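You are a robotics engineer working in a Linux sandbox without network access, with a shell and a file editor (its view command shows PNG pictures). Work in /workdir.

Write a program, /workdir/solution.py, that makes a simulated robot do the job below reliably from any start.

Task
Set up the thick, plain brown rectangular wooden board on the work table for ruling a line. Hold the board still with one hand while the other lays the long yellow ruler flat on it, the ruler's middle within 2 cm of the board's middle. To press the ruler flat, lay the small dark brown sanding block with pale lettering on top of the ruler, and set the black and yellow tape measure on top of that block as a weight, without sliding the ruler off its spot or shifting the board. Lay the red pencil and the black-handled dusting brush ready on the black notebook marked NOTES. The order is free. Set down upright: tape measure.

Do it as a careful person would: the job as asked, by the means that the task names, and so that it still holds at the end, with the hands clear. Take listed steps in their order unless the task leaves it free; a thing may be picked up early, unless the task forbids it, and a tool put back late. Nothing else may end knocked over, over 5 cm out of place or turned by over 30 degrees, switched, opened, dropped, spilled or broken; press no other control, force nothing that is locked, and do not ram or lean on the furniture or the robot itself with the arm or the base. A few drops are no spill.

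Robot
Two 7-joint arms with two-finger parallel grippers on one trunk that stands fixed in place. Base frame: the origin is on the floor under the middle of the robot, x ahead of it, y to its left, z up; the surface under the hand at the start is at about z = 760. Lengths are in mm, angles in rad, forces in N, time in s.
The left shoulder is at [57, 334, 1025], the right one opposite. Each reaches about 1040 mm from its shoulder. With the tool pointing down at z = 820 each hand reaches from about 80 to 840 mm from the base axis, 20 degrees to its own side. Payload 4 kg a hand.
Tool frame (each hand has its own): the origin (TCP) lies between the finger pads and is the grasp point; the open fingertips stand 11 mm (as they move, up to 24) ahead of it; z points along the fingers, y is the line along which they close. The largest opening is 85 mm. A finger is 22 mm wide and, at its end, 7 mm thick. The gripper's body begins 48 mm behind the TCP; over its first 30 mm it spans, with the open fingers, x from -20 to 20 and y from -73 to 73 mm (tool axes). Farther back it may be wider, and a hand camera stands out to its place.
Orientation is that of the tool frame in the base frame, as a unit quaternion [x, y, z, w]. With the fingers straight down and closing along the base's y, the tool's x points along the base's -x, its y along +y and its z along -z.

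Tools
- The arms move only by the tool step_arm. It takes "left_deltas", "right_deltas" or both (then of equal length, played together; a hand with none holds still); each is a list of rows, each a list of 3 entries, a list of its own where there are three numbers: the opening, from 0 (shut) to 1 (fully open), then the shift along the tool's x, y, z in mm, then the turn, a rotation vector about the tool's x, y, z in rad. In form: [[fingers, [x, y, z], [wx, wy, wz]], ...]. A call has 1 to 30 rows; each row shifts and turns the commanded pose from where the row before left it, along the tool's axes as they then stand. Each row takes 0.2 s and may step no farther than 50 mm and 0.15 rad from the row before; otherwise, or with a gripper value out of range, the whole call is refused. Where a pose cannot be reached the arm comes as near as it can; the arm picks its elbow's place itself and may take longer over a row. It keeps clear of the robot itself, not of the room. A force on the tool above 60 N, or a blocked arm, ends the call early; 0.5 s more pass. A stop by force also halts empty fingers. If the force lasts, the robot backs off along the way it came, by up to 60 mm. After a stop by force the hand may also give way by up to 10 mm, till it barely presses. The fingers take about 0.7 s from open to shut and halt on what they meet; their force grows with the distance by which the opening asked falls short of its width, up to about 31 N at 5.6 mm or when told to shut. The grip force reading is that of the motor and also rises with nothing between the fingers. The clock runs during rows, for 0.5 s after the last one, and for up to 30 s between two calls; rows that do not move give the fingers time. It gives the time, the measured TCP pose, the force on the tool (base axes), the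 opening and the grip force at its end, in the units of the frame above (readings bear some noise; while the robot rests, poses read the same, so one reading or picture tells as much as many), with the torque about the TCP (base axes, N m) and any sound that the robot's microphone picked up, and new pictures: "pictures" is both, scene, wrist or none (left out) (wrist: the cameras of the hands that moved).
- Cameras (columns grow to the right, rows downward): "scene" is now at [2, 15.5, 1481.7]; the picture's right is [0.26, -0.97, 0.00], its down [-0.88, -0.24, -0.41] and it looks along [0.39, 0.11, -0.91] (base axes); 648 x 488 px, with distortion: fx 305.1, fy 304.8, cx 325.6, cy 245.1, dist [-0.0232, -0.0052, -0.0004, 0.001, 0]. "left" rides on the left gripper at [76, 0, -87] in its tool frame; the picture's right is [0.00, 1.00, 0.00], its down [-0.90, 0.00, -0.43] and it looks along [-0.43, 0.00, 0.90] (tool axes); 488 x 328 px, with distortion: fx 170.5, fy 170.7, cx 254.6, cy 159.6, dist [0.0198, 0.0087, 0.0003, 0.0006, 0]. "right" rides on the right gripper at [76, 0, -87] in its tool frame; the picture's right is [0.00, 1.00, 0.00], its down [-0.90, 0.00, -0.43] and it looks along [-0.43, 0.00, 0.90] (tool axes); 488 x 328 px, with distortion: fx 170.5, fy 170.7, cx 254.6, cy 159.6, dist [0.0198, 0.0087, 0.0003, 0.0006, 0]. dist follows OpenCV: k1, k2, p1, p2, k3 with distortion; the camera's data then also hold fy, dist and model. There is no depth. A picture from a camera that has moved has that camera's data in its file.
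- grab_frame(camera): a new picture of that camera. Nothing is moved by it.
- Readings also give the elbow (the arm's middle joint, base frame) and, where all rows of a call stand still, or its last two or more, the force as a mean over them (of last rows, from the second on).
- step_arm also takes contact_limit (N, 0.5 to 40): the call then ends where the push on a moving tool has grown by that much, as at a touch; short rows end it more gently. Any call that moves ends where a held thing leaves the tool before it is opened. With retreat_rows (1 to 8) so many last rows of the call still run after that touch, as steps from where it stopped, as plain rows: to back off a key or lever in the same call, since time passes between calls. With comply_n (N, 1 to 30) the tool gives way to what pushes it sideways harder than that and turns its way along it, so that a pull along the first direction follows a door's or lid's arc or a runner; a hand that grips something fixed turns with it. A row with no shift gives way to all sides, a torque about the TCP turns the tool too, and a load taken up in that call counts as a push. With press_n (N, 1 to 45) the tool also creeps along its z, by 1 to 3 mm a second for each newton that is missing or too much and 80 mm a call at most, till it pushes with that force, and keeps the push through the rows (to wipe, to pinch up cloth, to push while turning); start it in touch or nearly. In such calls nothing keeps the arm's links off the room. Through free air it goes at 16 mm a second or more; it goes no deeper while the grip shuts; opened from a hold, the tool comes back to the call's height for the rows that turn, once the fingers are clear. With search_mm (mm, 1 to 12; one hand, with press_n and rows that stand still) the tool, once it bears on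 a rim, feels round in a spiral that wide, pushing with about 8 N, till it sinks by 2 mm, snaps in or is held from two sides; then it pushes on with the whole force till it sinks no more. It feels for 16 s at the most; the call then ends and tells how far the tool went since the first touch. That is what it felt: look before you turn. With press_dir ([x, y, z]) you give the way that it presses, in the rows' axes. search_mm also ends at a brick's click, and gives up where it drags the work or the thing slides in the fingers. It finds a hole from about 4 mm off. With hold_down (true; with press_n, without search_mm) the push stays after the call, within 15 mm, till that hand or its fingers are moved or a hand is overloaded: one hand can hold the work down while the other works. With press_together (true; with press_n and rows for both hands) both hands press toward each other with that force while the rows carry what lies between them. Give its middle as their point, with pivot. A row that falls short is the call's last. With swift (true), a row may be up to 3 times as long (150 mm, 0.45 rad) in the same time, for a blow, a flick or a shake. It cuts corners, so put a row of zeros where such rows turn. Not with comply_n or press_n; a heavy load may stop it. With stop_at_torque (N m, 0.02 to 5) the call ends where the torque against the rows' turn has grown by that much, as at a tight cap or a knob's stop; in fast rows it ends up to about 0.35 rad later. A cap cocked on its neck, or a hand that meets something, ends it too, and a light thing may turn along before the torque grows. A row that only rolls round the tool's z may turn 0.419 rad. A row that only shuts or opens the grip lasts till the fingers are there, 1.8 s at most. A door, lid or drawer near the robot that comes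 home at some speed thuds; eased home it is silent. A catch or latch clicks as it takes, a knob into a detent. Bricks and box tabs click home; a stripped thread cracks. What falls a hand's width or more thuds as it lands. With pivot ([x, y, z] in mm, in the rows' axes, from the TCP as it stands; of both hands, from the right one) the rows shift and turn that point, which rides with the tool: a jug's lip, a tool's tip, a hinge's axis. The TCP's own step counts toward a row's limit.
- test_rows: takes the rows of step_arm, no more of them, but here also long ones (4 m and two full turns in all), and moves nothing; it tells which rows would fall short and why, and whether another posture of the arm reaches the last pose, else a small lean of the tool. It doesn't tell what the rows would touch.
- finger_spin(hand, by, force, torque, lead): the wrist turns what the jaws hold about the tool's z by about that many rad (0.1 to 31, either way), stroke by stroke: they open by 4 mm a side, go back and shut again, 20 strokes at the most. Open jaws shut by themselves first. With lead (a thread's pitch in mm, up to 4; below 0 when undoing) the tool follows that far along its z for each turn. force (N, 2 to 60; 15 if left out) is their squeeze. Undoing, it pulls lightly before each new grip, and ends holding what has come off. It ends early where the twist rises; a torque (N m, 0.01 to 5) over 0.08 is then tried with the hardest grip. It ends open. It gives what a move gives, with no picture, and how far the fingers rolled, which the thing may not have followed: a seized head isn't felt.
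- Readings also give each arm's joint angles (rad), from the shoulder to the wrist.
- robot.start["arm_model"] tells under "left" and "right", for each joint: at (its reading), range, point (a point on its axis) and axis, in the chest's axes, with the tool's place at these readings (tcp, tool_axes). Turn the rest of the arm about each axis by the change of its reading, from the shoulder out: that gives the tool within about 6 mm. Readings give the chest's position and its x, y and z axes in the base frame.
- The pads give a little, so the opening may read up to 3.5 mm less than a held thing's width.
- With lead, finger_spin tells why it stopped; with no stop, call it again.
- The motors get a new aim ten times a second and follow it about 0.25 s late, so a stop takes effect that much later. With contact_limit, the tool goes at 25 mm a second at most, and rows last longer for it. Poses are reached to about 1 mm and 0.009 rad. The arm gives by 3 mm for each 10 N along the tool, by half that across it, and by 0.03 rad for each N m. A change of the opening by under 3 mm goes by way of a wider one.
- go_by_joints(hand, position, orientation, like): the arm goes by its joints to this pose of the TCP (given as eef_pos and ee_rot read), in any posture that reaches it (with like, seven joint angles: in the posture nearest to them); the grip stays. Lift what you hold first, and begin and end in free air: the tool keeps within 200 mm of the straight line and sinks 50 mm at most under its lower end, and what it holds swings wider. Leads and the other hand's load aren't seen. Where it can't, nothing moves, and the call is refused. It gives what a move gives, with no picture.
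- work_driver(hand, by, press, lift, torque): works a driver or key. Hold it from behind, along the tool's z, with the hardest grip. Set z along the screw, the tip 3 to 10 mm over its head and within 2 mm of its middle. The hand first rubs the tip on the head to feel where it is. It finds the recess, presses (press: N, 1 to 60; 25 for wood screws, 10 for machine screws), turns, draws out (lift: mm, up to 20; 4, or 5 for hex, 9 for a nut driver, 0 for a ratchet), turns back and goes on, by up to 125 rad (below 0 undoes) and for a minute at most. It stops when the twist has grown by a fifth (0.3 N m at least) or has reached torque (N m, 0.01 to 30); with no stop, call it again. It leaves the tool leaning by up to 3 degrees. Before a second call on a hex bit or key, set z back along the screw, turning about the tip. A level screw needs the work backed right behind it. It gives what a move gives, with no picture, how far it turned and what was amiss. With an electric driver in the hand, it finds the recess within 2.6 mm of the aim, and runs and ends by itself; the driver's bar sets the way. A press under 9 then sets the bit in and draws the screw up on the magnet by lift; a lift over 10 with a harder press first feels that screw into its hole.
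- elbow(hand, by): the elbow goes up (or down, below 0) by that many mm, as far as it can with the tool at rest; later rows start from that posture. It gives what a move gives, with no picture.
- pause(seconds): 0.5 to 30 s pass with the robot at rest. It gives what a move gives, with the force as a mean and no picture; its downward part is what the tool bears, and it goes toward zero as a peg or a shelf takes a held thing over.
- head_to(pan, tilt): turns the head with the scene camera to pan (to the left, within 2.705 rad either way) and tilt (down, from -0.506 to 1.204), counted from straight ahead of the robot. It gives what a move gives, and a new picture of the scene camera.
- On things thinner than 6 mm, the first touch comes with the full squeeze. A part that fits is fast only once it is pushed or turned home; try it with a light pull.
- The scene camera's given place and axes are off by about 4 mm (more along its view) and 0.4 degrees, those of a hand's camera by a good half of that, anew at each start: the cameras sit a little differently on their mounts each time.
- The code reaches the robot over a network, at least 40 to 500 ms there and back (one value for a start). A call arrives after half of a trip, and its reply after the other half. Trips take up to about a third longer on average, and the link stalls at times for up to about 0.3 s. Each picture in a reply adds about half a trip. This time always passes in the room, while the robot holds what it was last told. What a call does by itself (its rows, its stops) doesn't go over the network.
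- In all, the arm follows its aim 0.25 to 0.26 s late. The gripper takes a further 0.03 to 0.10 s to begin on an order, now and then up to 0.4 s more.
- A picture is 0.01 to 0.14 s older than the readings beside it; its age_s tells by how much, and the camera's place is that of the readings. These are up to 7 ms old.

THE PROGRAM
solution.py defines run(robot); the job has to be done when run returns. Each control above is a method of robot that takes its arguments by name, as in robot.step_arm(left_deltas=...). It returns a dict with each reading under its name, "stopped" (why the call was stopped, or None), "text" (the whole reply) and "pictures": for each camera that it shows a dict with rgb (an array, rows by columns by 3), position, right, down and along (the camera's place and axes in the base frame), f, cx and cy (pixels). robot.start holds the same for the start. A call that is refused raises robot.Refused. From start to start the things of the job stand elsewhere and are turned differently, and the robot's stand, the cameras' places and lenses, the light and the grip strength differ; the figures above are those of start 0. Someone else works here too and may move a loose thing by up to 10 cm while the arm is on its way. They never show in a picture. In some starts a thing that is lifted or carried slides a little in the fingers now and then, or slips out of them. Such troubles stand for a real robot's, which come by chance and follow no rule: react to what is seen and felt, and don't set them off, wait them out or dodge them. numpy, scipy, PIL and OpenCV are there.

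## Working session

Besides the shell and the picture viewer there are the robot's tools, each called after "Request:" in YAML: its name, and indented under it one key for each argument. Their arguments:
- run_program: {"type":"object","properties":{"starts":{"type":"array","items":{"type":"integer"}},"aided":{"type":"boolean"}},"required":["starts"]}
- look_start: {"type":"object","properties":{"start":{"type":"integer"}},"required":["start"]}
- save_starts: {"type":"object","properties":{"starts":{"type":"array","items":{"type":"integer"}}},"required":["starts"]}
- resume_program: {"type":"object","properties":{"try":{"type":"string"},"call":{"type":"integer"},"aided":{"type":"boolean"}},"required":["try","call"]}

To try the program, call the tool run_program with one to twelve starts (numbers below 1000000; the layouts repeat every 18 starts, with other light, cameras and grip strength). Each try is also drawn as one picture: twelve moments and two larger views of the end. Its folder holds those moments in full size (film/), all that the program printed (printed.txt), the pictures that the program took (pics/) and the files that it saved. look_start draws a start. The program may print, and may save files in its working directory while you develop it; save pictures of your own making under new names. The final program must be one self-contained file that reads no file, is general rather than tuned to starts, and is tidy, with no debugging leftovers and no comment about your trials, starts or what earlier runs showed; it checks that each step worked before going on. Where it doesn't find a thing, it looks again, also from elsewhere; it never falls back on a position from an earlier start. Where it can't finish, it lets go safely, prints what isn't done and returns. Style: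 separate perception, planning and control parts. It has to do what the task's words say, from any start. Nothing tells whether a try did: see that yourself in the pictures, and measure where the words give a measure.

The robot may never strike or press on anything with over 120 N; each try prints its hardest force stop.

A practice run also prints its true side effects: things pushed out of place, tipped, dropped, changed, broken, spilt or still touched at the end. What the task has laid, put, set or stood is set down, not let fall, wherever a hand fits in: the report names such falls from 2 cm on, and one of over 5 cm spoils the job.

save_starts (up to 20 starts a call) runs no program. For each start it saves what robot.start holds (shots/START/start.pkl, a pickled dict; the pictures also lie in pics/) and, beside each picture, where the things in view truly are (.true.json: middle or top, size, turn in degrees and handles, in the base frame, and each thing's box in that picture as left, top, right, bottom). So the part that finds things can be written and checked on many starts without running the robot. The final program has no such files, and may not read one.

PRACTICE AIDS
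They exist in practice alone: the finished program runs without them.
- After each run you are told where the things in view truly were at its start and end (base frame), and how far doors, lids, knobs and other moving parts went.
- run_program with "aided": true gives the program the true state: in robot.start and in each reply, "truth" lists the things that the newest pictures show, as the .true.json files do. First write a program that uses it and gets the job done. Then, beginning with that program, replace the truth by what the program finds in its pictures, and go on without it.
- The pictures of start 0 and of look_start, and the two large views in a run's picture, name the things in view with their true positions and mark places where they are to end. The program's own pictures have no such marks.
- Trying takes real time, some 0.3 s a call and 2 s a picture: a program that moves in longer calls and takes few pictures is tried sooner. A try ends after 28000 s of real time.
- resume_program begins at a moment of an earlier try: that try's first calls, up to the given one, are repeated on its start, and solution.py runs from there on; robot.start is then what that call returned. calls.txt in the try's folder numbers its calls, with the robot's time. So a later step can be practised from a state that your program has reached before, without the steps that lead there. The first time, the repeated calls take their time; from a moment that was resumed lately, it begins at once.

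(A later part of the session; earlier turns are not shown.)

View /workdir/runs/047_start1030/film.png

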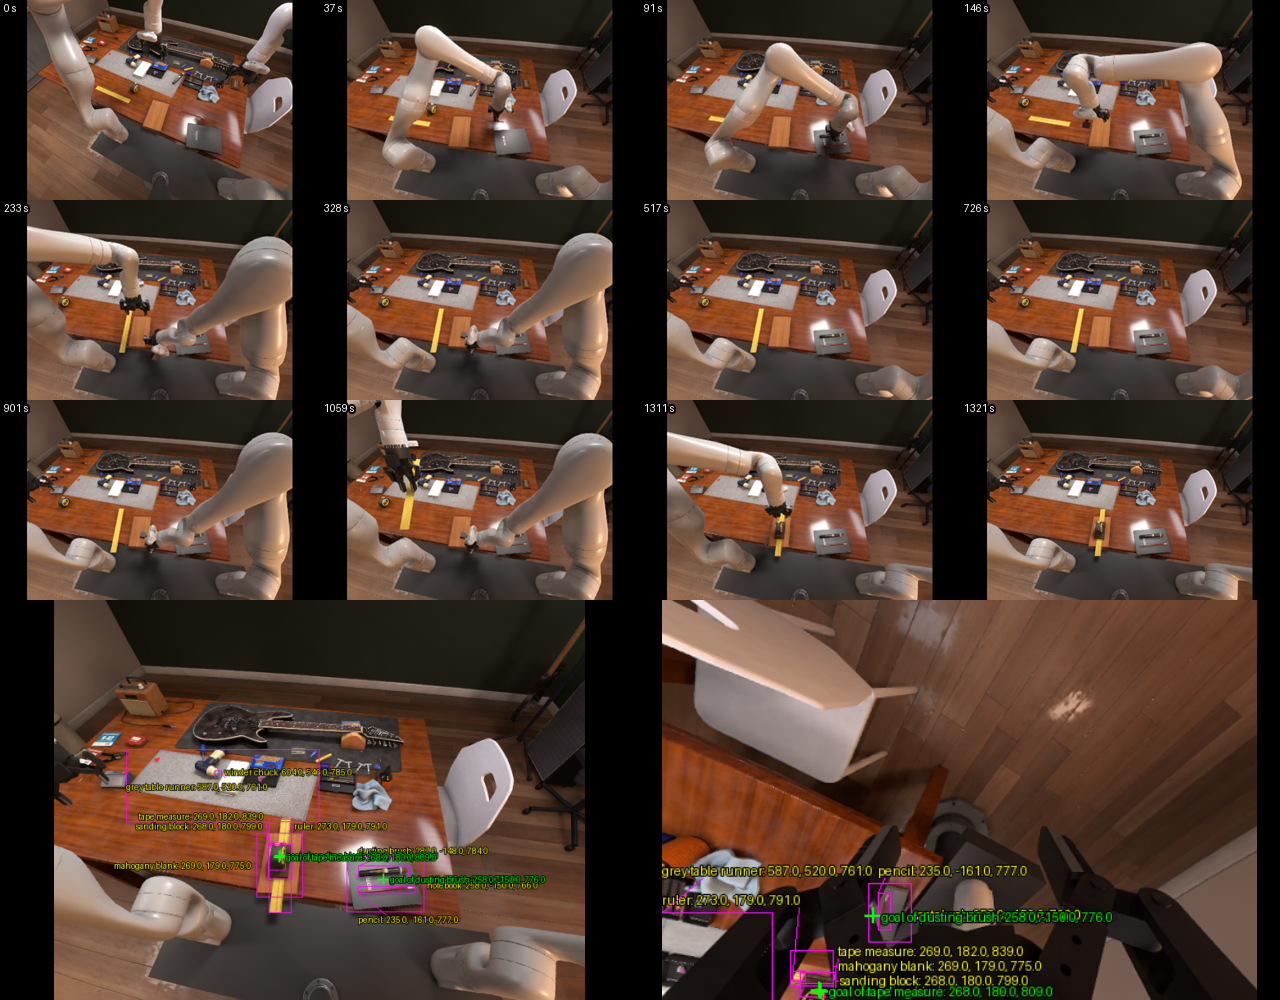

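```bash
cd /workdir; cat src/p5_job.py
```

```text
# ======================================================================================
# The job: look, take, carry, set down, check, and try again after a setback
# ======================================================================================

HEAD_POSES = ((0.15, 0.95), (-0.4, 1.0), (0.7, 1.0), (0.1, 1.2))    # pan and tilt
GOOD_FIT, POOR_FIT = 0.76, 0.62     # of a sighting: what is believed at first, and at last
HOLDING_FORCE, DRAGGING_FORCE = 10.0, 5.0
MOST_TRIES = 25                     # for each thing


class Setback(Exception):
    """A step did not work out; the job goes on from what is found afterwards."""


class Blocked(Setback):
    """A hand did not get where it should, which speaks against trying the same plan again."""


def require(condition, complaint, setback=Setback):
    if not condition:
        raise setback(complaint)


class Job:
    def __init__(self, robot):
        self.robot, self.rig, self.scene = robot, Rig(robot), Scene()
        self.planner = None
        self.grasp = None           # of the thing that is in a hand
        self.holder = None          # the hand that presses on the board
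        self.doubted = []           # things whose spots need a close look
        self.dragged = set()        # things that were dragged, and have not been gripped since
        self.postures = {}          # each arm's joint angles at rest
        self.tries = Counter()      # for each thing
        self.misgrips = Counter()   # for each thing, in a row
        self.misses = Counter()     # for each thing, the close looks that did not show it well

    # Looking

    def view(self, camera):
        view = self.rig.view(camera)
        self.scene.terrain.clear_up(view, self.scene.spots.values())
        return view

    def convincing(self, sighting):
        """Whether to believe a sighting; the bar sinks each time that the thing was not found."""
        bar = max(GOOD_FIT - 0.035 * self.misses[sighting.spot.thing], POOR_FIT)
        return sighting.seen > 0.45 and sighting.fit > bar

    def update(self, view, *things):
        """Updates the spots of the things that a view shows well, and gives those things."""
        found = []
        for thing in things:
            sighting = self.scene.in_any_form(view, thing)
            if self.convincing(sighting):
                self.scene.settle(sighting.spot)
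                found.append(sighting.spot.thing)
            else:
                self.misses[sighting.spot.thing] += 1
        return found

    def survey(self):
        """Finds all things with the head's camera, from another side if some are not in view."""
        self.rest(*HANDS)
        best, views = {}, []
        for pose in HEAD_POSES:
            self.rig.turn_head(*pose)
            views.append(self.rig.view("scene"))
            for thing in THINGS:
                if thing not in best or best[thing].score < POOR_FIT:
                    sightings = [self.scene.anywhere(views[-1], thing), best.get(thing)]
                    best[thing] = max(filter(None, sightings), key=lambda sighting: sighting.score)
                    self.scene.spots[thing] = best[thing].spot
            if min(sighting.score for sighting in best.values()) >= POOR_FIT:
                break
        self.scene.terrain = Terrain(views[0], self.scene.spots.values())
        self.planner = Planner(self.rig.arms, self.scene.spots, self.scene.terrain)

    def inspect(self, thing):
        """Looks from close by at a thing and what lies on it. Tells whether it is there."""
        spot = self.scene.spots[thing]
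        for hand, aim in self.planner.viewpoints(spot, self.rig.aims):
            self.rest(OTHER[hand])
            if self.rig.can_follow(hand, self.rig.arms[hand].route(self.rig.aims[hand], aim)):
                self.travel(hand, aim)
                return thing in self.update(self.view(hand), thing, *self.scene.riders(thing))
        return False

    def find(self, thing):
        """Finds a thing whose spot is in doubt: where it was, or else wherever the head sees it."""
        for pose in (None, *HEAD_POSES):
            if pose:
                self.scene.refuted.append(self.scene.spots[thing])
                self.rest(*HANDS)
                self.rig.turn_head(*pose)
                self.scene.spots[thing] = self.scene.anywhere(self.view("scene"), thing).spot
            if self.inspect(thing) or thing not in self.scene.spots:    # it may be there in its other form
                self.doubted.remove(thing)
                return
        raise Setback(f"the {thing.name} is not to be found")

    def confirm(self, camera, spot, tolerance):
        """Requires a close look to show a thing near a spot, and gives where it is."""
        if spot.thing not in self.update(self.view(camera), spot.thing):
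            self.doubted.append(spot.thing)
            raise Setback(f"the {spot.thing.name} is not where it was")
        now = self.scene.spots[spot.thing]
        require(now.shift_from(spot) < tolerance, f"the {spot.thing.name} has moved")
        return now

    def confirm_destination(self, thing):
        """Requires that the pile under the loaded hand has stayed, as far as the cameras see past the load."""
        hand, before = self.grasp.hand, self.scene.spots[thing]
        close, held = self.view(hand), [self.grasp.spot(self.rig.measured(hand))]
        for camera in (hand, "scene"):
            sighting = self.scene.nearby(close if camera == hand else self.view(camera), thing, held)
            if sighting.seen > 0.25 and sighting.fit > GOOD_FIT:
                moved = sighting.spot.shift_from(before) > 30
                if moved or camera == hand:
                    self.scene.settle(sighting.spot)
                if moved:
                    self.doubted.append(thing)
                    raise Setback(f"the {thing.name} has moved")
                break
        if self.grasp.thing is TAPE and self.scene.unmoved(close, BLOCK, held).fit < POOR_FIT:
            self.grasp = replace(self.grasp, slid=45)       # as it would have to hang to push the block off
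            self.doubted += [BOARD, BLOCK]
            raise Blocked(f"the {BLOCK.name} has moved")

    def review(self):
        """Checks the finished work with the head's camera, and doubts what looks otherwise."""
        self.rest(*HANDS)
        self.rig.turn_head(*HEAD_POSES[0])
        view = self.view("scene")
        for thing, spot in self.scene.spots.items():
            sighting = self.scene.nearby(view, thing)
            if sighting.fit < POOR_FIT or sighting.spot.shift_from(spot) > 25:
                self.doubted.append(thing)

    # Moving an empty hand

    def travel(self, hand, aim):
        rig = self.rig
        rig.openings[hand] = FULL_OPENING
        arrived = rig.follow(hand, rig.arms[hand].route(rig.aims[hand], aim))
        require(arrived, f"the {hand} hand did not get through", Blocked)

    def rest(self, *hands):
        """Takes hands to their rest, and untwists an arm that has come into an odd posture."""
        rig = self.rig
        for hand in hands:
            aim = rig.arms[hand].rest_aim()
            if not rig.is_at(hand, aim):
                rig.openings[hand] = FULL_OPENING
                rig.follow(hand, rig.arms[hand].route(rig.aims[hand], aim))
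                usual = self.postures.setdefault(hand, rig.joints(hand))
                if rig.aims[hand][2] > aim[2] - 60 and np.abs(rig.joints(hand) - usual).max() > 2.3:
                    rig.change_posture(hand, aim, usual)

    def withdraw(self, hand):
        """Lifts a hand off whatever it is at, straight up until its fingers are over the things beside them."""
        rig, aim = self.rig, self.rig.aims[hand]
        if aim[2] < TABLE_Z + TRAVEL_HEIGHT:
            clear = shifted(aim, max(10, self.scene.top_near(aim[:2]) + tip_length(0) + 10 - aim[2]) * UP)
            rig.follow(hand, [clear, rig.arms[hand].within_reach(shifted(clear, 40 * UP))], CAREFUL)

    def touch(self, hand, aim, thing, leeway):
        """Sets the closed fingertips on a thing. Gives how far above the aim they met it, at most a leeway."""
        rig, arm, planned = self.rig, self.rig.arms[hand], self.scene.spots[thing]
        self.travel(hand, arm.plumb_overlook(aim[3], planned))
        aim = arm.unwound(carried_aim(aim, planned, self.confirm(hand, planned, 30)))
        rig.openings[hand] = 0
        way = [arm.within_reach(shifted(aim, height * UP)) for height in (80, 30 + leeway)]
        require(rig.follow(hand, way), f"the {thing.name} is out of reach", Blocked)
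        height = rig.feel_down(hand, aim, leeway + 1, 8)
        if height is None or abs(height) > leeway:
            self.doubted.append(thing)
            raise Blocked(f"the fingers did not meet the {thing.name}")
        return height

    # Holding the board

    def hold_board(self, hand, aim):
        self.holder = hand
        self.touch(hand, aim, BOARD, 5)
        self.rig.press_down(hand, HOLDING_FORCE)
        self.require_hold()

    def require_hold(self):
        require(self.rig.bearing(self.holder) > HOLDING_FORCE / 2, "the board is not held", Blocked)

    def release_board(self):
        """Lets go of the board, after the other hand has made room."""
        if self.holder:
            self.rest(OTHER[self.holder])
            self.withdraw(self.holder)
            self.holder = None

    # Taking a thing elsewhere

    def choose(self, thing):
        """The best transfer for a thing that the arms can follow: to its place, or else aside."""
        wanted = thing in GOES_ON and (GOES_ON[thing] not in GOES_ON or self.scene.in_place(GOES_ON[thing]))
        for transfer in self.planner.plans(thing, wanted and not self.cramped(thing)):
            ways = self.planner.ways(transfer)
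            for resting in (map(OTHER.get, ways), HANDS):       # from its rest an arm may get farther
                self.rest(*resting)
                if all(self.rig.can_follow(hand, self.rig.arms[hand].route(self.rig.aims[hand], way[0]) + way)
                       for hand, way in ways.items()):
                    return transfer
        self.doubted.append(thing)
        raise Setback(f"there is no way to move the {thing.name}")

    def approach(self, grasp):
        """Brings the opened fingers just over a thing, looking twice on the way. Gives the grasp's aim."""
        rig, hand, thing = self.rig, grasp.hand, grasp.thing
        arm, style, spot = rig.arms[hand], STYLES[thing], self.scene.spots[thing]
        self.travel(hand, arm.overlook(grasp.aim(spot), spot))
        spot = self.confirm(hand, spot, 30)
        rig.openings[hand] = style.opening
        low = arm.within_reach(shifted(arm.unwound(grasp.aim(spot)), (thing.height - style.tips + 28) * UP))
        require(rig.follow(hand, [low]), f"the {thing.name} is out of reach", Blocked)
        closer = self.scene.nearby(self.view(hand), thing).spot
        if closer.shift_from(spot) > 12:
            self.doubted.append(thing)
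            raise Setback(f"the {thing.name} has moved")
        self.scene.settle(closer)
        return arm.unwound(grasp.aim(self.scene.spots[thing]))

    def take(self, grasp):
        """Grips a thing, after feeling with the fingertips for the ground beside it."""
        rig, hand, thing, style = self.rig, grasp.hand, grasp.thing, STYLES[grasp.thing]
        aim = self.approach(grasp)
        self.doubted.append(thing)
        self.misgrips[thing] += 1
        way = [shifted(aim, (thing.height - style.tips + 6) * UP)] + ([aim] if thing is TAPE else [])
        require(rig.follow(hand, way, GUARDED, contact_limit=4), f"the fingers met the {thing.name}", Blocked)
        if thing is not TAPE:
            above = style.tips + grasp.tip_depth(style.width) - grasp.tip_depth(style.opening)
            touch = rig.feel_down(hand, shifted(aim, -above * UP), 5, 5)
            require(touch is None or touch < max(5, thing.height - 4), f"the fingers met the {thing.name}", Blocked)
            rig.play(hand, [shifted(rig.aims[hand], (above + (4 if touch is None else 0)) * UP)])
        width = rig.set_fingers(hand, 0)
        if not style.width - 5 < width < style.width + 4:
            rig.set_fingers(hand, style.opening)
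            raise Blocked(f"the fingers did not close on the {thing.name}")
        self.grasp, self.misgrips[thing] = grasp, 0
        self.dragged.discard(thing)

    def require_grip(self):
        """Notes where the held thing is, and opens the hand if it has slipped out."""
        grasp, style = self.grasp, STYLES[self.grasp.thing]
        spot = grasp.spot(self.rig.measured(grasp.hand))
        self.scene.spots[grasp.thing] = replace(spot, base=float(self.scene.level(grasp.thing, spot.xy)))
        if self.rig.width(grasp.hand) < style.width - 5:
            self.grasp = None
            self.rig.set_fingers(grasp.hand, style.opening)
            raise Setback(f"the {grasp.thing.name} slipped out of the fingers")

    def carry(self, target):
        rig, hand = self.rig, self.grasp.hand
        way = LowPath(self.planner, self.grasp, rig.aims[hand], target, rig.aims.get(self.holder)).waypoints()
        arrived = rig.follow(hand, way, STYLES[self.grasp.thing].pace)
        self.require_grip()
        require(arrived, f"the {hand} hand did not get through", Blocked)

    def set_down(self, target):
        """Lowers the held thing until it bears on what is under it, and lets go."""
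        rig, grasp, style = self.rig, self.grasp, STYLES[self.grasp.thing]
        aim = shifted(rig.arms[grasp.hand].unwound(grasp.aim(target)), max(0, -style.tips) * UP)
        touch = rig.feel_down(grasp.hand, aim, 12, 8 + grasp.slid)
        self.require_grip()
        if touch is None:
            self.doubted += [foundation(grasp.thing), GOES_ON.get(grasp.thing, grasp.thing)]
            raise Setback(f"nothing bears the {grasp.thing.name}")
        self.let_go()
        self.scene.spots[grasp.thing] = target

    def stand_up(self):
        """Swings the toppled tape measure in the hand onto its foot, and lets go."""
        rig, hand = self.rig, self.grasp.hand
        *swing, standing = rig.arms[hand].unwound(self.grasp.righting(self.scene.spots[TOPPLED]))
        require(rig.follow(hand, swing, CAREFUL), f"the {hand} hand did not get through", Blocked)
        rig.feel_down(hand, standing, 12, 10)
        self.let_go()

    def let_go(self):
        hand, style = self.grasp.hand, STYLES[self.grasp.thing]
        self.grasp = None
        self.rig.set_fingers(hand, min(style.opening, style.width + 16))
        self.withdraw(hand)

    def perform(self, transfer):
        """Carries out a transfer, and looks at how the thing and its pile lie afterwards."""
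        grasp, arm = transfer.grasp, self.rig.arms[transfer.grasp.hand]
        base = self.scene.spots[foundation(grasp.thing)] if transfer.target.base > TABLE_Z else None
        target = partial(self.scene.following, transfer.target, base)
        if transfer.hold is not None:
            self.hold_board(OTHER[grasp.hand], transfer.hold)
            self.travel(grasp.hand, arm.overlook(grasp.aim(target()), base))
            self.confirm(grasp.hand, self.scene.spots[BOARD], 20)
        self.take(grasp)
        if transfer.rights:
            self.stand_up()
            return
        self.carry(target())
        if self.holder:
            self.require_hold()
        elif base:
            self.confirm_destination(base.thing)
        self.set_down(target())
        self.travel(grasp.hand, arm.overlook(grasp.aim(target()), base or target()))
        pile = [base.thing, *self.scene.riders(base.thing)] if base else [grasp.thing]
        if grasp.thing in self.update(self.view(grasp.hand), *pile):
            self.doubted.remove(grasp.thing)
        amiss = [thing for thing in pile if base and thing in GOES_ON and not self.scene.in_place(thing)]
        if amiss:
            self.doubted += amiss
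            raise Setback(f"the {amiss[0].name} does not seem to lie in its place")

    def bring(self, thing):
        """Gets a thing to its place, or one step nearer to that."""
        transfer = self.choose(thing)
        try:
            self.perform(transfer)
        except Blocked:
            self.planner.failed.append(transfer)
            raise
        self.clear_hands()

    # Recovering

    def cramped(self, thing):
        """Whether a flat thing on the table may lean on another, or leaves the fingers no room."""
        spot = self.scene.spots[thing]
        on_table = TABLE_Z in (spot.base, self.scene.level(thing, spot.xy))
        too_near = thing in (BLOCK, TOPPLED) and self.planner.crowding(replace(spot, base=TABLE_Z), 25) > 0
        return thing is not TAPE and on_table and (too_near or self.misgrips[thing] > 1)

    def needs_drag(self, thing):
        """Whether to drag a thing first. One that stays cramped is by turns gripped as it lies, and dragged."""
        return self.cramped(thing) and (thing not in self.dragged or self.misgrips[thing] > 0)

    def drag(self, thing):
        """Draws a thing into the open with the closed fingertips."""
        hand, aim, shift = self.planner.drag(thing)
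        self.misgrips[thing] = 0
        self.dragged.add(thing)
        self.rest(OTHER[hand])
        raised = self.touch(hand, aim, thing, BOARD.height)
        self.doubted.append(thing)
        self.rig.press_down(hand, DRAGGING_FORCE, shift - raised * UP)
        self.withdraw(hand)

    def put_aside(self):
        """Sets the held thing down on the bare table, or failing that right where it is."""
        grasp, rig = self.grasp, self.rig
        try:
            here = grasp.spot(rig.measured(grasp.hand))
            options = self.planner.place_options(grasp, here, self.planner.parking(grasp.thing, here.xy))
            require(options, f"there is no room for the {grasp.thing.name}")
            self.carry(options[0][1])
            self.set_down(options[0][1])
        except (Setback, self.robot.Refused):
            if self.grasp:
                depth = rig.measured(grasp.hand)[2] - TABLE_Z
                rig.follow(grasp.hand, [shifted(rig.aims[grasp.hand], -depth * UP)], (3.0, 0.03), contact_limit=3)
                self.let_go()

    def clear_hands(self):
        """Leaves both hands empty and off the work."""
        if self.grasp:
            self.put_aside()
        for hand in HANDS:
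            if hand != self.holder:
                self.withdraw(hand)
        self.release_board()

    # The whole

    def next_step(self):
        """The next thing that needs attention and what to do with it, or None."""
        for thing in self.doubted:
            if self.tries[thing] < MOST_TRIES:
                return thing, self.find
        for thing in (TOPPLED, *GOES_ON):
            below = GOES_ON.get(thing)
            ready = thing in self.scene.spots and (below not in GOES_ON or self.scene.in_place(below))
            if ready and not self.scene.in_place(thing):
                top = [thing, *self.scene.riders(thing)][-1]
                if self.tries[top] < MOST_TRIES and not {top, below} & set(self.doubted):
                    return top, self.drag if self.needs_drag(top) else self.bring
        return None

    def work(self):
        """Takes step after step until nothing is left that can be done."""
        while step := self.next_step():
            thing, action = step
            try:
                self.tries[thing] += action != self.find
                action(thing)
            except (Setback, self.robot.Refused) as setback:
                print(f"Setback: {setback}.")
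                self.tries[thing] += 3 * (action == self.find)
                self.clear_hands()
            self.doubted = [thing for thing in dict.fromkeys(self.doubted) if thing in self.scene.spots]

    def run(self):
        self.survey()
        for _ in range(3):
            self.work()
            self.review()
            if not self.doubted:
                break
        self.work()
        self.rest(*HANDS)
        undone = [thing for thing in GOES_ON if thing in self.doubted or not self.scene.in_place(thing)]
        for thing in undone:
            print(f"Not done: the {thing.name} is not seen to lie on the {GOES_ON[thing].name}.")
        if not undone:
            print("Done.")


def run(robot):
    Job(robot).run()
```

```bash
cd /workdir; cat src/p3_planning.py
```

```text
# ======================================================================================
# Planning: grasps, places, the hold on the board, and paths
# ======================================================================================

COLUMN = Thing("arm's column", 110, 110, 400)
PAD_HALF_WIDTH = 11.0
RIGHTING_TILT = -0.95           # of a grasp from which the hand can swing through a right angle
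FAST, CAREFUL, SLOW, GUARDED = (46.0, 0.14), (26.0, 0.08), (15.0, 0.04), (5.0, 0.03)    # a row's most shift and turn


@dataclass(frozen=True)
class Style:
    """How a thing may be gripped and carried."""
    width: float                # between the pads, when held
    opening: float              # on the way down
    tips: float                 # height of the fingertips above its underside
    pinch: float                # height at which the pads meet it
    offsets: tuple              # places along its length
    most_tilt: float
    round: bool = False         # may be gripped at any angle about its length
    clearance: float = 17.0     # under it while it is carried
    sag: float = 0.0            # more of that over other things, as it can slide down and still be held
    pace: tuple = CAREFUL


STYLES = {
    RULER: Style(34, 44, -2.0, 2, (0, -20, 20, -40, 40, -60, 60), 0.65, clearance=14, pace=SLOW),
    BLOCK: Style(60, 79, 0.8, 7, (0, -15, 15, -30, 30), 0.9, clearance=21),
    TAPE: Style(32, 58, 14, 34, (0,), 0.9, clearance=13, sag=34),
    TOPPLED: Style(72, FULL_OPENING, 3.0, 20, (0,), 0.6),
    PENCIL: Style(8, 26, 0.4, 4, (0, -20, 20, -40, 40, -60, 60), 0.8),
    BRUSH: Style(20, 40, 2.0, 12, (0, -15, 15, -30, 30, -45, 45), 0.95, round=True),
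}


@dataclass(frozen=True)
class Grasp:
    """How a hand holds a thing: its turn against the thing's length, its lean, its offset."""
    hand: str
    thing: Thing
    turn: float
    tilt: float
    roll: float
    along: float
    slid: float = 0.0           # how far the thing may hang lower than it was gripped

    def aim(self, spot):
        """The hand's aim while the held thing is at this spot."""
        style = STYLES[self.thing]
        aim = np.array([0, 0, 0, spot.yaw + self.turn, self.tilt, self.roll])
        x, _, z = tool_axes(aim).T
        aim[2] = spot.base + style.tips + self.tip_depth(style.width)
        ahead = (aim[2] - spot.base - style.pinch) / -z[2]
        ahead = min(ahead, tip_length(style.width) - 2)
        aside = (spot.base + style.pinch - aim[2] - ahead * z[2]) / x[2] if abs(x[2]) > 0.05 else 0
        pinch = ahead * z + np.clip(aside, -8, 8) * x
        aim[:2] = spot.to_base([self.along, 0]) - pinch[:2]
        return shifted(aim, self.slid * UP)

    def righting(self, spot):
        """The aims that swing the toppled tape measure upright about its hub; at the last it is on its foot."""
        start, hub = self.aim(spot), np.array([*spot.xy, spot.base + TOPPLED.height / 2])
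        aims = np.tile(start, (10, 1))
        aims[:, 4] += np.minimum(np.arange(10) / 8, 1) * np.pi / 2
        aims[:, :3] = hub - tool_axes(aims) @ ((hub - start[:3]) @ tool_axes(start))
        aims[:, 2] += TAPE_HUB[2] - TOPPLED.height / 2
        aims[:-1, 2] += 14
        return aims

    def resembles(self, other):
        return ((self.hand, self.thing, self.turn, self.along) == (other.hand, other.thing, other.turn, other.along)
                and abs(self.tilt - other.tilt) < 0.2)

    def tip_depth(self, opening):
        """How far the fingers' lowest corner is below the TCP at an opening."""
        x, y, z = np.abs(tool_axes([0, 0, 0, 0, self.tilt, self.roll])[2])
        return tip_length(opening) * z + PAD_HALF_WIDTH * x + (opening / 2 + 7) * y

    def spot(self, aim):
        """Where the held thing is while the hand is at this aim."""
        at_origin = Spot(self.thing, np.zeros(2), aim[3] - self.turn, 0.0)
        shift = aim[:3] - self.aim(at_origin)[:3]
        return replace(at_origin, xy=shift[:2], base=shift[2])


@dataclass(frozen=True, eq=False)
class Transfer:
    """A way to take a thing elsewhere."""
    cost: float
    grasp: Grasp
    target: Spot
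    hold: np.ndarray = None     # the aim at which the other hand presses on the board meanwhile
    rights: bool = False        # stands the toppled tape measure up instead, where it is


def fingertip_aims(points, height):
    """The aims at which the closed fingertips rest on points at a height, and the cost of their lean."""
    leans = [(0, 0)] + [pair for a in (-0.6, -0.45, -0.3, 0.3, 0.45, 0.6) for pair in ((a, 0), (0, a))]
    aims = np.array([[*xy, height, heading, *lean] for xy, heading, lean
                     in product(points, np.arange(12) * np.pi / 6, leans)])
    axes = tool_axes(aims)
    aims[:, :3] -= tip_length(0) * axes[:, :, 2]
    aims[:, 2] += PAD_HALF_WIDTH * np.abs(axes[:, 2, 0]) + 7 * np.abs(axes[:, 2, 1])
    return aims, np.abs(aims[:, 4]) + 1.5 * np.abs(aims[:, 5])


@dataclass(frozen=True, eq=False)
class Planner:
    """Chooses grasps and places by cost: little lean, far from limits, clear of other things."""
    arms: dict
    spots: dict
    terrain: Terrain
    failed: list = field(default_factory=list)      # transfers that were blocked

    def obstacles(self, *leave_out):
        columns = [Spot(COLUMN, arm.shoulder[:2], 0.0) for arm in self.arms.values()]
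        return columns + [spot for thing, spot in self.spots.items() if thing not in leave_out]

    def intrusion(self, hand, aims):
        """A cost for an arm coming near the other one at its rest."""
        other, wrist = self.arms[OTHER[hand]], hand_spheres(0)[-3:]
        gaps = sphere_gaps(self.arms[hand].spheres(aims, wrist), other.spheres(other.rest_aim(), wrist))
        return np.maximum(0, 40 - gaps) / 10

    def aim_costs(self, hand, aims, opening, obstacles):
        """The cost of each aim: the arm's strain, and its nearness to things and to the other arm."""
        aims = np.asarray(aims, float)
        costs = self.arms[hand].strain(aims)
        able = np.isfinite(costs)
        if able.any():
            spheres = hand_spheres(opening)
            centres = place_spheres(aims[able], spheres)[..., :3]
            gaps = np.min([spot.distance(centres) for spot in obstacles], 0) - spheres[:, 3]
            heights = centres[..., 2] - spheres[:, 3] - TABLE_Z
            sunk = np.maximum(0, self.terrain.solid[self.terrain.index(centres[..., :2])] - heights)
            costs[able] += (np.maximum(0, 10 - gaps.min(1)) ** 2 / 25 + sunk[:, 12:].mean(1) / 30
                            + np.maximum(0, 28 - heights[:, 12:].min(1)) ** 2 / 100 + self.intrusion(hand, aims[able]))
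        return costs

    def grasp_options(self, spot, hands):
        """The feasible grasps of a thing with their costs, cheapest first."""
        style, options = STYLES[spot.thing], []
        tilts = [t for t in np.arange(-12, 7) * 0.08 if abs(t) <= style.most_tilt]
        rolls = (0, -0.15, 0.15, -0.3, 0.3) if style.round else (0,)
        for hand in hands:
            grasps = [Grasp(hand, spot.thing, *values) for values in product((0, np.pi), tilts, rolls, style.offsets)]
            costs = self.aim_costs(hand, [g.aim(spot) for g in grasps], style.opening, self.obstacles(spot.thing))
            options += [(cost + 1.5 * abs(g.tilt) + 5 * abs(g.roll) + abs(g.along) / 30
                         + 0.4 * sum(g.resembles(other.grasp) for other in self.failed), g)
                        for cost, g in zip(costs, grasps) if np.isfinite(cost)]
        return sorted(options, key=lambda option: option[0])

    def place_options(self, grasp, spot, targets):
        """The feasible ones of the (cost, spot) targets for a thing held at a spot, cheapest first."""
        if not targets:
            return []
        arm = self.arms[grasp.hand]
        below = [thing for thing, other in self.spots.items() if other.top <= targets[0][1].base + 1]
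        aims = np.array([grasp.aim(target) for _, target in targets])
        costs = self.aim_costs(grasp.hand, aims, STYLES[grasp.thing].opening, self.obstacles(grasp.thing, *below))
        costs += np.abs(arm.unwound(aims)[:, 3] - arm.unwound(grasp.aim(spot))[3]) * grasp.thing.length / 700
        options = [(cost + extra, target) for cost, (extra, target) in zip(costs, targets) if np.isfinite(cost)]
        return sorted(options, key=lambda option: option[0])

    def transfers(self, thing, targets, hands=HANDS, count=8):
        """The best ways to take a thing to one of the targets, cheapest first."""
        spot, best = self.spots[thing], []
        for pick_cost, grasp in self.grasp_options(spot, hands):
            if len(best) >= count and pick_cost > best[count - 1].cost:
                break
            best += [Transfer(pick_cost + place_cost, grasp, target)
                     for place_cost, target in self.place_options(grasp, spot, targets)[:2]]
            best.sort(key=lambda transfer: transfer.cost)
        return best[:count]

    def crowding(self, spot, room, more=()):
        """A cost for a thing lying nearer than room to others that stand higher than its base."""
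        outline = np.vstack([spot.outline(step=10), spot.xy])
        gaps = [other.level_distance(outline).min() for other in [*self.obstacles(spot.thing), *more]
                if other.top > spot.base + 1]
        gap = min(gaps, default=np.inf)
        return 3 * max(0, 1 - gap / room) ** 2 + (50 if gap < 6 else 0)

    def targets(self, thing):
        """The spots at which the job would have a thing, with their costs."""
        below, targets = self.spots[GOES_ON[thing]], []
        for turn in np.arange(24) * np.pi / 12:
            spot, askew = Spot(thing, below.xy, below.yaw + turn, below.top), abs(wrap(turn, np.pi))
            if below.thing is not NOTEBOOK:
                targets.append((1.5 * askew + self.crowding(spot, 60), spot))
                continue
            for across in (-45, -27, 0, 27, 45):        # leaves room for a second thing
                beside = replace(spot, xy=spot.to_base([0, across]))
                overhang = max(0, below.level_distance(beside.outline()).max() + 8)
                cost = overhang / 6 + askew / 2 + abs(abs(across) - 27) / 25 + self.crowding(beside, 35)
                targets.append((cost, beside))
        return targets

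    def parking(self, thing, near, keep_clear=()):
        """Spots on the bare table where a thing is out of the way and that are easy to get to, with their costs."""
        targets, terrain = [], self.terrain
        free = (cv2.dilate(terrain.heights(), terrain.disc(30)) == 0) & (terrain.depth(terrain.cells) > 35)
        for *offset, yaw in product(*[np.arange(-600, 601, 40)] * 2, np.arange(8) * np.pi / 4):
            spot = Spot(thing, near + offset, yaw)
            if free[terrain.index(spot.xy)] and free[terrain.index(spot.outline(step=20))].all():
                way = np.linspace(near, spot.xy, 12)
                barred = 1 - free[terrain.index(way)].mean() + (self.spots[BOARD].level_distance(way).min() < 20)
                cost = np.hypot(*offset) / 200 + 5 * barred + 3 * self.crowding(spot, 90, keep_clear)
                if thing is TOPPLED:
                    cost += min(arm.swing_strain(spot) for arm in self.arms.values())
                targets.append((cost, spot))
        return sorted(targets, key=lambda target: target[0])[:150]

    def holds(self, hand, target):
        """The aims at which a hand can press on the board beside a ruler's target, with their costs."""
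        board, arm = self.spots[BOARD], self.arms[hand]
        rulers = [self.spots[RULER], target]
        points = board.to_base(list(product((-80, -55, -28, 0, 28, 55, 80), (-43, -22, 0, 22, 43))))
        points = points[(np.minimum(*(ruler.level_distance(points) for ruler in rulers)) > 20)
                        & (self.terrain.depth(points) > 20)]
        if not len(points):
            return [], []
        aims, costs = fingertip_aims(points, board.top)
        lifted = [replace(ruler, base=ruler.base + 35) for ruler in rulers]
        costs += self.aim_costs(hand, aims, 0, self.obstacles(BOARD, RULER) + lifted)
        wrists, coming = arm.shoulder + arm.to_wrist(aims), rulers[0].xy - board.xy
        costs += (np.maximum(0, 220 - wrists[:, 0]) / 100
                  + (aims[:, :2] - board.xy) @ coming / (np.linalg.norm(coming) + 50) / 150)
        for other in self.failed:
            if other.hold is not None and other.grasp.hand != hand:
                costs += 0.4 * (np.linalg.norm(arm.to_wrist(aims) - arm.to_wrist(other.hold), axis=1) < 60)
        return aims[costs < 5], costs[costs < 5]

    def with_hold(self, transfer):
        """The transfer, with the best aims at which the free hand can press on the board meanwhile."""
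        grasp, arm, holder = transfer.grasp, self.arms[transfer.grasp.hand], self.arms[OTHER[transfer.grasp.hand]]
        aims, costs = self.holds(holder.hand, transfer.target)
        if not len(aims):
            return []
        pick, place = (arm.unwound(grasp.aim(end)) for end in (self.spots[RULER], transfer.target))
        low = [shifted(aim, height * UP) for aim, height in product((pick, place), (0, 60))]
        high = [aim for goal in (arm.overlook(pick, self.spots[RULER]), arm.rest_aim())
                for aim in arm.route(arm.overlook(place, self.spots[BOARD]), goal)[:9:2]]
        laying = np.vstack([*arm.spheres(low, hand_spheres(STYLES[RULER].opening)[8:]),
                            *arm.spheres(high, hand_spheres(FULL_OPENING)[8:])])
        gaps = sphere_gaps(holder.spheres(aims, hand_spheres(0)[8:]), laying)
        costs += np.where(gaps > 20, np.maximum(0, 60 - gaps) ** 2 / 400, np.inf)
        return [replace(transfer, cost=transfer.cost + costs[i], hold=aims[i])
                for i in np.argsort(costs)[:2] if np.isfinite(costs[i])]

    def layings(self):
        """The ways to lay the ruler while the other hand holds the board, cheapest first."""
        transfers = [held for hand in HANDS for transfer in self.transfers(RULER, self.targets(RULER), [hand])
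                     for held in self.with_hold(transfer)]
        return sorted(transfers, key=lambda transfer: transfer.cost)

    def rehearse(self, transfer):
        """The cost of a transfer with that of the height of its way, and the spots that its thing passes."""
        grasp = transfer.grasp
        start = self.arms[grasp.hand].unwound(grasp.aim(self.spots[grasp.thing]))
        passed = [grasp.spot(aim) for aim in LowPath(self, grasp, start, transfer.target, transfer.hold).waypoints()]
        return transfer.cost + max(spot.base - TABLE_Z for spot in passed) / 20, passed[::6] + [transfer.target]

    def clearings(self, layings):
        """The ways to put the tall tape measure aside, if the ruler is much easier to lay without it."""
        without = replace(self, spots={thing: spot for thing, spot in self.spots.items() if thing is not TAPE})
        for easiest in without.layings()[:1]:
            cost, passed = without.rehearse(easiest)
            if not layings or self.rehearse(layings[0])[0] > cost + 1:
                block = self.spots[BLOCK]
                passed += [replace(block, xy=xy) for xy in np.linspace(block.xy, easiest.target.xy, 10)]
                return self.transfers(TAPE, self.parking(TAPE, self.spots[TAPE].xy, passed))
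        return []

    def rightings(self, spot):
        """The ways to stand the toppled tape measure up at a spot on the table, cheapest first."""
        ways = []
        for hand, arm in self.arms.items():
            grasp = Grasp(hand, TOPPLED, 0, RIGHTING_TILT, 0, 0)
            aims = [grasp.aim(spot), *grasp.righting(spot)]
            cost = arm.swing_strain(spot) + self.aim_costs(hand, aims, FULL_OPENING, self.obstacles(TOPPLED)).max()
            cost += 2 * sum(other.grasp == grasp and other.target.shift_from(spot) < 30 for other in self.failed)
            if cost < 3 and spot.base == TABLE_Z:
                ways.append(Transfer(cost, grasp, spot, rights=True))
        return sorted(ways, key=lambda transfer: transfer.cost)

    def plans(self, thing, to_its_place):
        """The transfers that get a thing on toward its place, best first, and then those that put it aside."""
        if thing is TOPPLED:
            yield from self.rightings(self.spots[thing])
        elif to_its_place and thing is RULER:
            layings = self.layings()
            yield from self.clearings(layings) + layings
        elif to_its_place:
            yield from self.transfers(thing, self.targets(thing))
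        aside = self.parking(thing, self.spots[foundation(thing)].xy)
        if thing is TOPPLED:
            aside = [(cost + way.cost, spot) for cost, spot in aside for way in self.rightings(spot)[:1]
                     if spot.shift_from(self.spots[thing]) > 30]
        yield from self.transfers(thing, aside)

    def drag(self, thing):
        """The hand, aim and shift with which closed fingertips best draw a thing away from its neighbours."""
        spot = replace(self.spots[thing], base=TABLE_Z)

        def crowding_after(shift):
            outline = spot.outline(step=10) + shift
            gaps = np.min([other.level_distance(outline) for other in self.obstacles(thing)], 0)
            gaps = np.where(self.terrain.solid[self.terrain.index(outline)] > 0, 0, gaps)
            return (np.maximum(0, 60 - np.minimum(gaps, 40 + self.terrain.depth(outline))) ** 2).mean()

        shift = np.append(min(45 * direction(np.arange(24) * np.pi / 12), key=crowding_after), 0)
        aims, leans = fingertip_aims(spot.to_base([(along, 0) for along in STYLES[thing].offsets]), spot.top)
        costs = {hand: leans + sum(self.aim_costs(hand, aims + [*part * shift, 0, 0, 0], 0, self.obstacles(thing))
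                                   for part in (0, 1)) for hand in HANDS}
        hand = min(HANDS, key=lambda hand: costs[hand].min())
        return hand, aims[costs[hand].argmin()], shift

    def ways(self, transfer):
        """The main aims through which a transfer takes each hand that has a part in it."""
        hand, spot = transfer.grasp.hand, self.spots[transfer.grasp.thing]
        arm, other = self.arms[hand], self.arms[OTHER[hand]]
        pick, place = (arm.unwound(transfer.grasp.aim(end)) for end in (spot, transfer.target))
        onward = arm.unwound(transfer.grasp.righting(spot)) if transfer.rights else arm.route(pick, place)
        ways = {hand: [arm.overlook(pick, spot), pick, *onward]}
        if transfer.hold is not None:
            hold = other.unwound(transfer.hold)
            ways[other.hand] = [other.plumb_overlook(hold[3], self.spots[BOARD]), shifted(hold, 40 * UP), hold]
        return ways

    def viewpoints(self, spot, present):
        """The (hand, aim) from which a hand's camera sees a spot, easiest first from the present aims."""
        options = []
        for (hand, arm), turn, tilt in product(self.arms.items(), np.arange(4) * np.pi / 2, (0, -0.3, -0.6)):
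            aim = arm.unwound([*spot.xy, spot.base + 24, spot.yaw + turn, tilt, 0])
            overlook = arm.overlook(aim, spot)
            astray = np.linalg.norm(np.cross(overlook[:3] - aim[:3], tool_axes(aim)[:, 2]))
            way = np.linalg.norm((overlook - present[hand])[:4] * [1, 1, 1, 150])
            twist = max(0, abs(arm.twist(overlook)) - 2)
            cost = astray / 60 + abs(tilt) + way / 800 + 5 * twist + self.intrusion(hand, overlook)
            options.append((cost, hand, overlook))
        return [option[1:] for option in sorted(options, key=lambda option: option[0])[:6]]


class LowPath:
    """Finds a way for a held thing that stays just above the table, so that a slip does no harm."""
    GRID, TURN_STEP, ROOM = 20.0, 0.2, 260.0    # of the search, and how far it looks to the sides
    MARGIN, WIDE_MARGIN = 10.0, 34.0            # that must be kept, and that is kept if possible

    def __init__(self, planner, grasp, start, target, hold=None):
        self.arm, self.terrain, self.style = planner.arms[grasp.hand], planner.terrain, STYLES[grasp.thing]
        self.start, self.goal = np.array(start), self.arm.unwound(grasp.aim(target))
        self.holder = None if hold is None else planner.arms[OTHER[grasp.hand]].spheres(hold, hand_spheres(0))
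        self.thing, self.board, self.lever = grasp.thing, planner.spots[BOARD], max(grasp.thing.length / 2, 80)
        self.lowest = self.goal[2] - target.base + TABLE_Z + self.style.clearance
        outline = np.vstack([target.xy, target.outline(step=20)])
        underside = np.column_stack([outline, np.full(len(outline), target.base)]) - self.goal[:3]
        self.probes = np.vstack([np.column_stack([underside @ tool_axes(self.goal), np.zeros(len(outline))]),
                                 hand_spheres(self.style.width)])       # the first is the thing's middle
        heights = self.terrain.heights()
        for aim in (self.start, self.goal):
            self.clear_around(heights, aim)
        for spot in planner.obstacles(grasp.thing):
            covered = spot.level_distance(self.terrain.cells) < self.terrain.CELL / 2
            heights[covered] = np.maximum(heights[covered], spot.top - TABLE_Z)
        heights += np.minimum(heights, self.style.sag)
        self.last = shifted(self.goal, (self.style.clearance + self.style.sag * (target.base > TABLE_Z)) * UP)
        self.reaches = np.ceil(self.probes[:, 3] / self.terrain.CELL).astype(int)
        self.maps = {margin: np.array([cv2.dilate(heights, self.terrain.disc(reach * self.terrain.CELL + margin))
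                                       for reach in range(self.reaches.max() + 1)])
                     for margin in (self.MARGIN, self.WIDE_MARGIN)}

    def clear_around(self, heights, aim):
        """Caps the terrain's bounds where the hand and its thing are known to fit."""
        for *xy, z, radius in place_spheres(aim, self.probes):
            under = np.linalg.norm(self.terrain.cells - xy, axis=-1) < radius + self.MARGIN + 18
            heights[under] = np.minimum(heights[under], max(0, z - radius - TABLE_Z))

    def aims_at(self, states, margin):
        """The lowest aims at states (x, y, heading) at which all is clear by a margin."""
        aims = np.tile(self.goal, (len(states), 1))
        aims[:, [0, 1, 3]], aims[:, 2] = states, 0
        centres = place_spheres(aims, self.probes)
        ground = self.maps[margin][(self.reaches, *self.terrain.index(centres[..., :2]))]
        aims[:, 2] = TABLE_Z + self.style.clearance + (ground + self.probes[:, 3] - centres[..., 2]).max(1)
        return aims

    def on_brink(self, middles, headings):
        """Where the thing, if it slipped, would tip sideways off the board's edge and might stay on its side."""
        across = self.thing.width / 2 * direction(headings + np.pi / 2)
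        left, middle, right = (self.board.level_distance(middles + sign * across) for sign in (-1, 0, 1))
        return (np.minimum(left, right) < 0) & (middle > -8)

    def costs(self, states):
        """For each state the cost of a millimetre of way, and the hand's height."""
        aims, wide = (self.aims_at(states, margin) for margin in (self.MARGIN, self.WIDE_MARGIN))
        spheres = self.arm.spheres(aims, self.probes)
        inside = self.terrain.depth(spheres[:, 0, :2])
        costs = (1 + np.maximum(0, aims[:, 2] - self.lowest) / 14 + (wide[:, 2] - aims[:, 2]) / 50
                 + np.clip(75 - inside, 0, None) ** 2 / 500 + np.minimum(2 * self.arm.strain(aims), 500))
        if self.thing is BLOCK:
            costs += 30 * self.on_brink(spheres[:, 0, :2], states[:, 2])
        if self.holder is not None:
            costs += np.maximum(0, 30 - sphere_gaps(spheres, self.holder)) ** 2 / 30
        return costs, aims[:, 2]

    def cheapest_states(self):
        """The cheapest way through a grid of states, from the start to the goal."""
        start, goal = self.start[[0, 1, 3]], self.goal[[0, 1, 3]]
        axes = [start[i] + self.GRID * np.arange((min(0, goal[i] - start[i]) - self.ROOM) // self.GRID,
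                                                 (max(0, goal[i] - start[i]) + self.ROOM) // self.GRID) for i in (0, 1)]
        axes.append(np.linspace(start[2], goal[2], int(abs(goal[2] - start[2]) / self.TURN_STEP) + 2))
        states = np.stack(np.meshgrid(*axes, indexing="ij"), -1)
        numbers, states = np.arange(states.size // 3).reshape(states.shape[:3]), states.reshape(-1, 3)
        costs, heights = np.concatenate([self.costs(states[i:i + 1500]) for i in range(0, len(states), 1500)], 1)
        pairs = []
        for step in product((-1, 0, 1), (-1, 0, 1), (0, 1)):
            here, there = ([slice(max(0, sign * s), n + min(0, sign * s)) for s, n in zip(step, numbers.shape)]
                           for sign in (-1, 1))
            pairs.append([numbers[tuple(here)].ravel(), numbers[tuple(there)].ravel()])
        a, b = np.concatenate(pairs, 1)
        scale = np.array([1, 1, self.lever])
        weights = (np.linalg.norm((states[a] - states[b]) * scale, axis=1) * (costs[a] + costs[b]) / 2
                   + np.abs(heights[a] - heights[b]) + 1e-3)
        first, last = (np.linalg.norm((states - end) * scale, axis=1).argmin() for end in (start, goal))
        _, before = dijkstra(csr_matrix((weights, (a, b))), indices=first, return_predecessors=True)
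        way = [last]
        while before[way[-1]] >= 0:
            way.append(before[way[-1]])
        return np.vstack([start, states[way[-2:0:-1]], goal])

    def waypoints(self):
        """Aims straight up from the start, smoothly across, and down to just above the goal."""
        states = self.cheapest_states()
        marks = np.append(0, np.cumsum(np.linalg.norm(np.diff(states, axis=0) * [1, 1, self.lever], axis=1) + 1e-6))
        at = np.linspace(0, marks[-1], int(marks[-1] / 5) + 2)
        states = np.column_stack([np.interp(at, marks, column) for column in states.T])
        states = gaussian_filter1d(np.pad(states, ((12, 12), (0, 0)), "reflect", reflect_type="odd"), 3, axis=0)[12:-12]
        aims = self.aims_at(states, self.MARGIN)
        aims[:, 2] = (aims[:, 2] - 0.7 * np.maximum(0, np.abs(at[:, None] - at) - 8)).max(1)
        aims = np.vstack([aims, self.last])
        if self.style.sag:      # once raised it may hang lower, so it only goes back down to the table by feel
            aims[:, 2] = np.maximum(aims[:, 2], np.minimum(np.maximum.accumulate(aims[:, 2]), self.lowest + 38))
        return list(aims)
```

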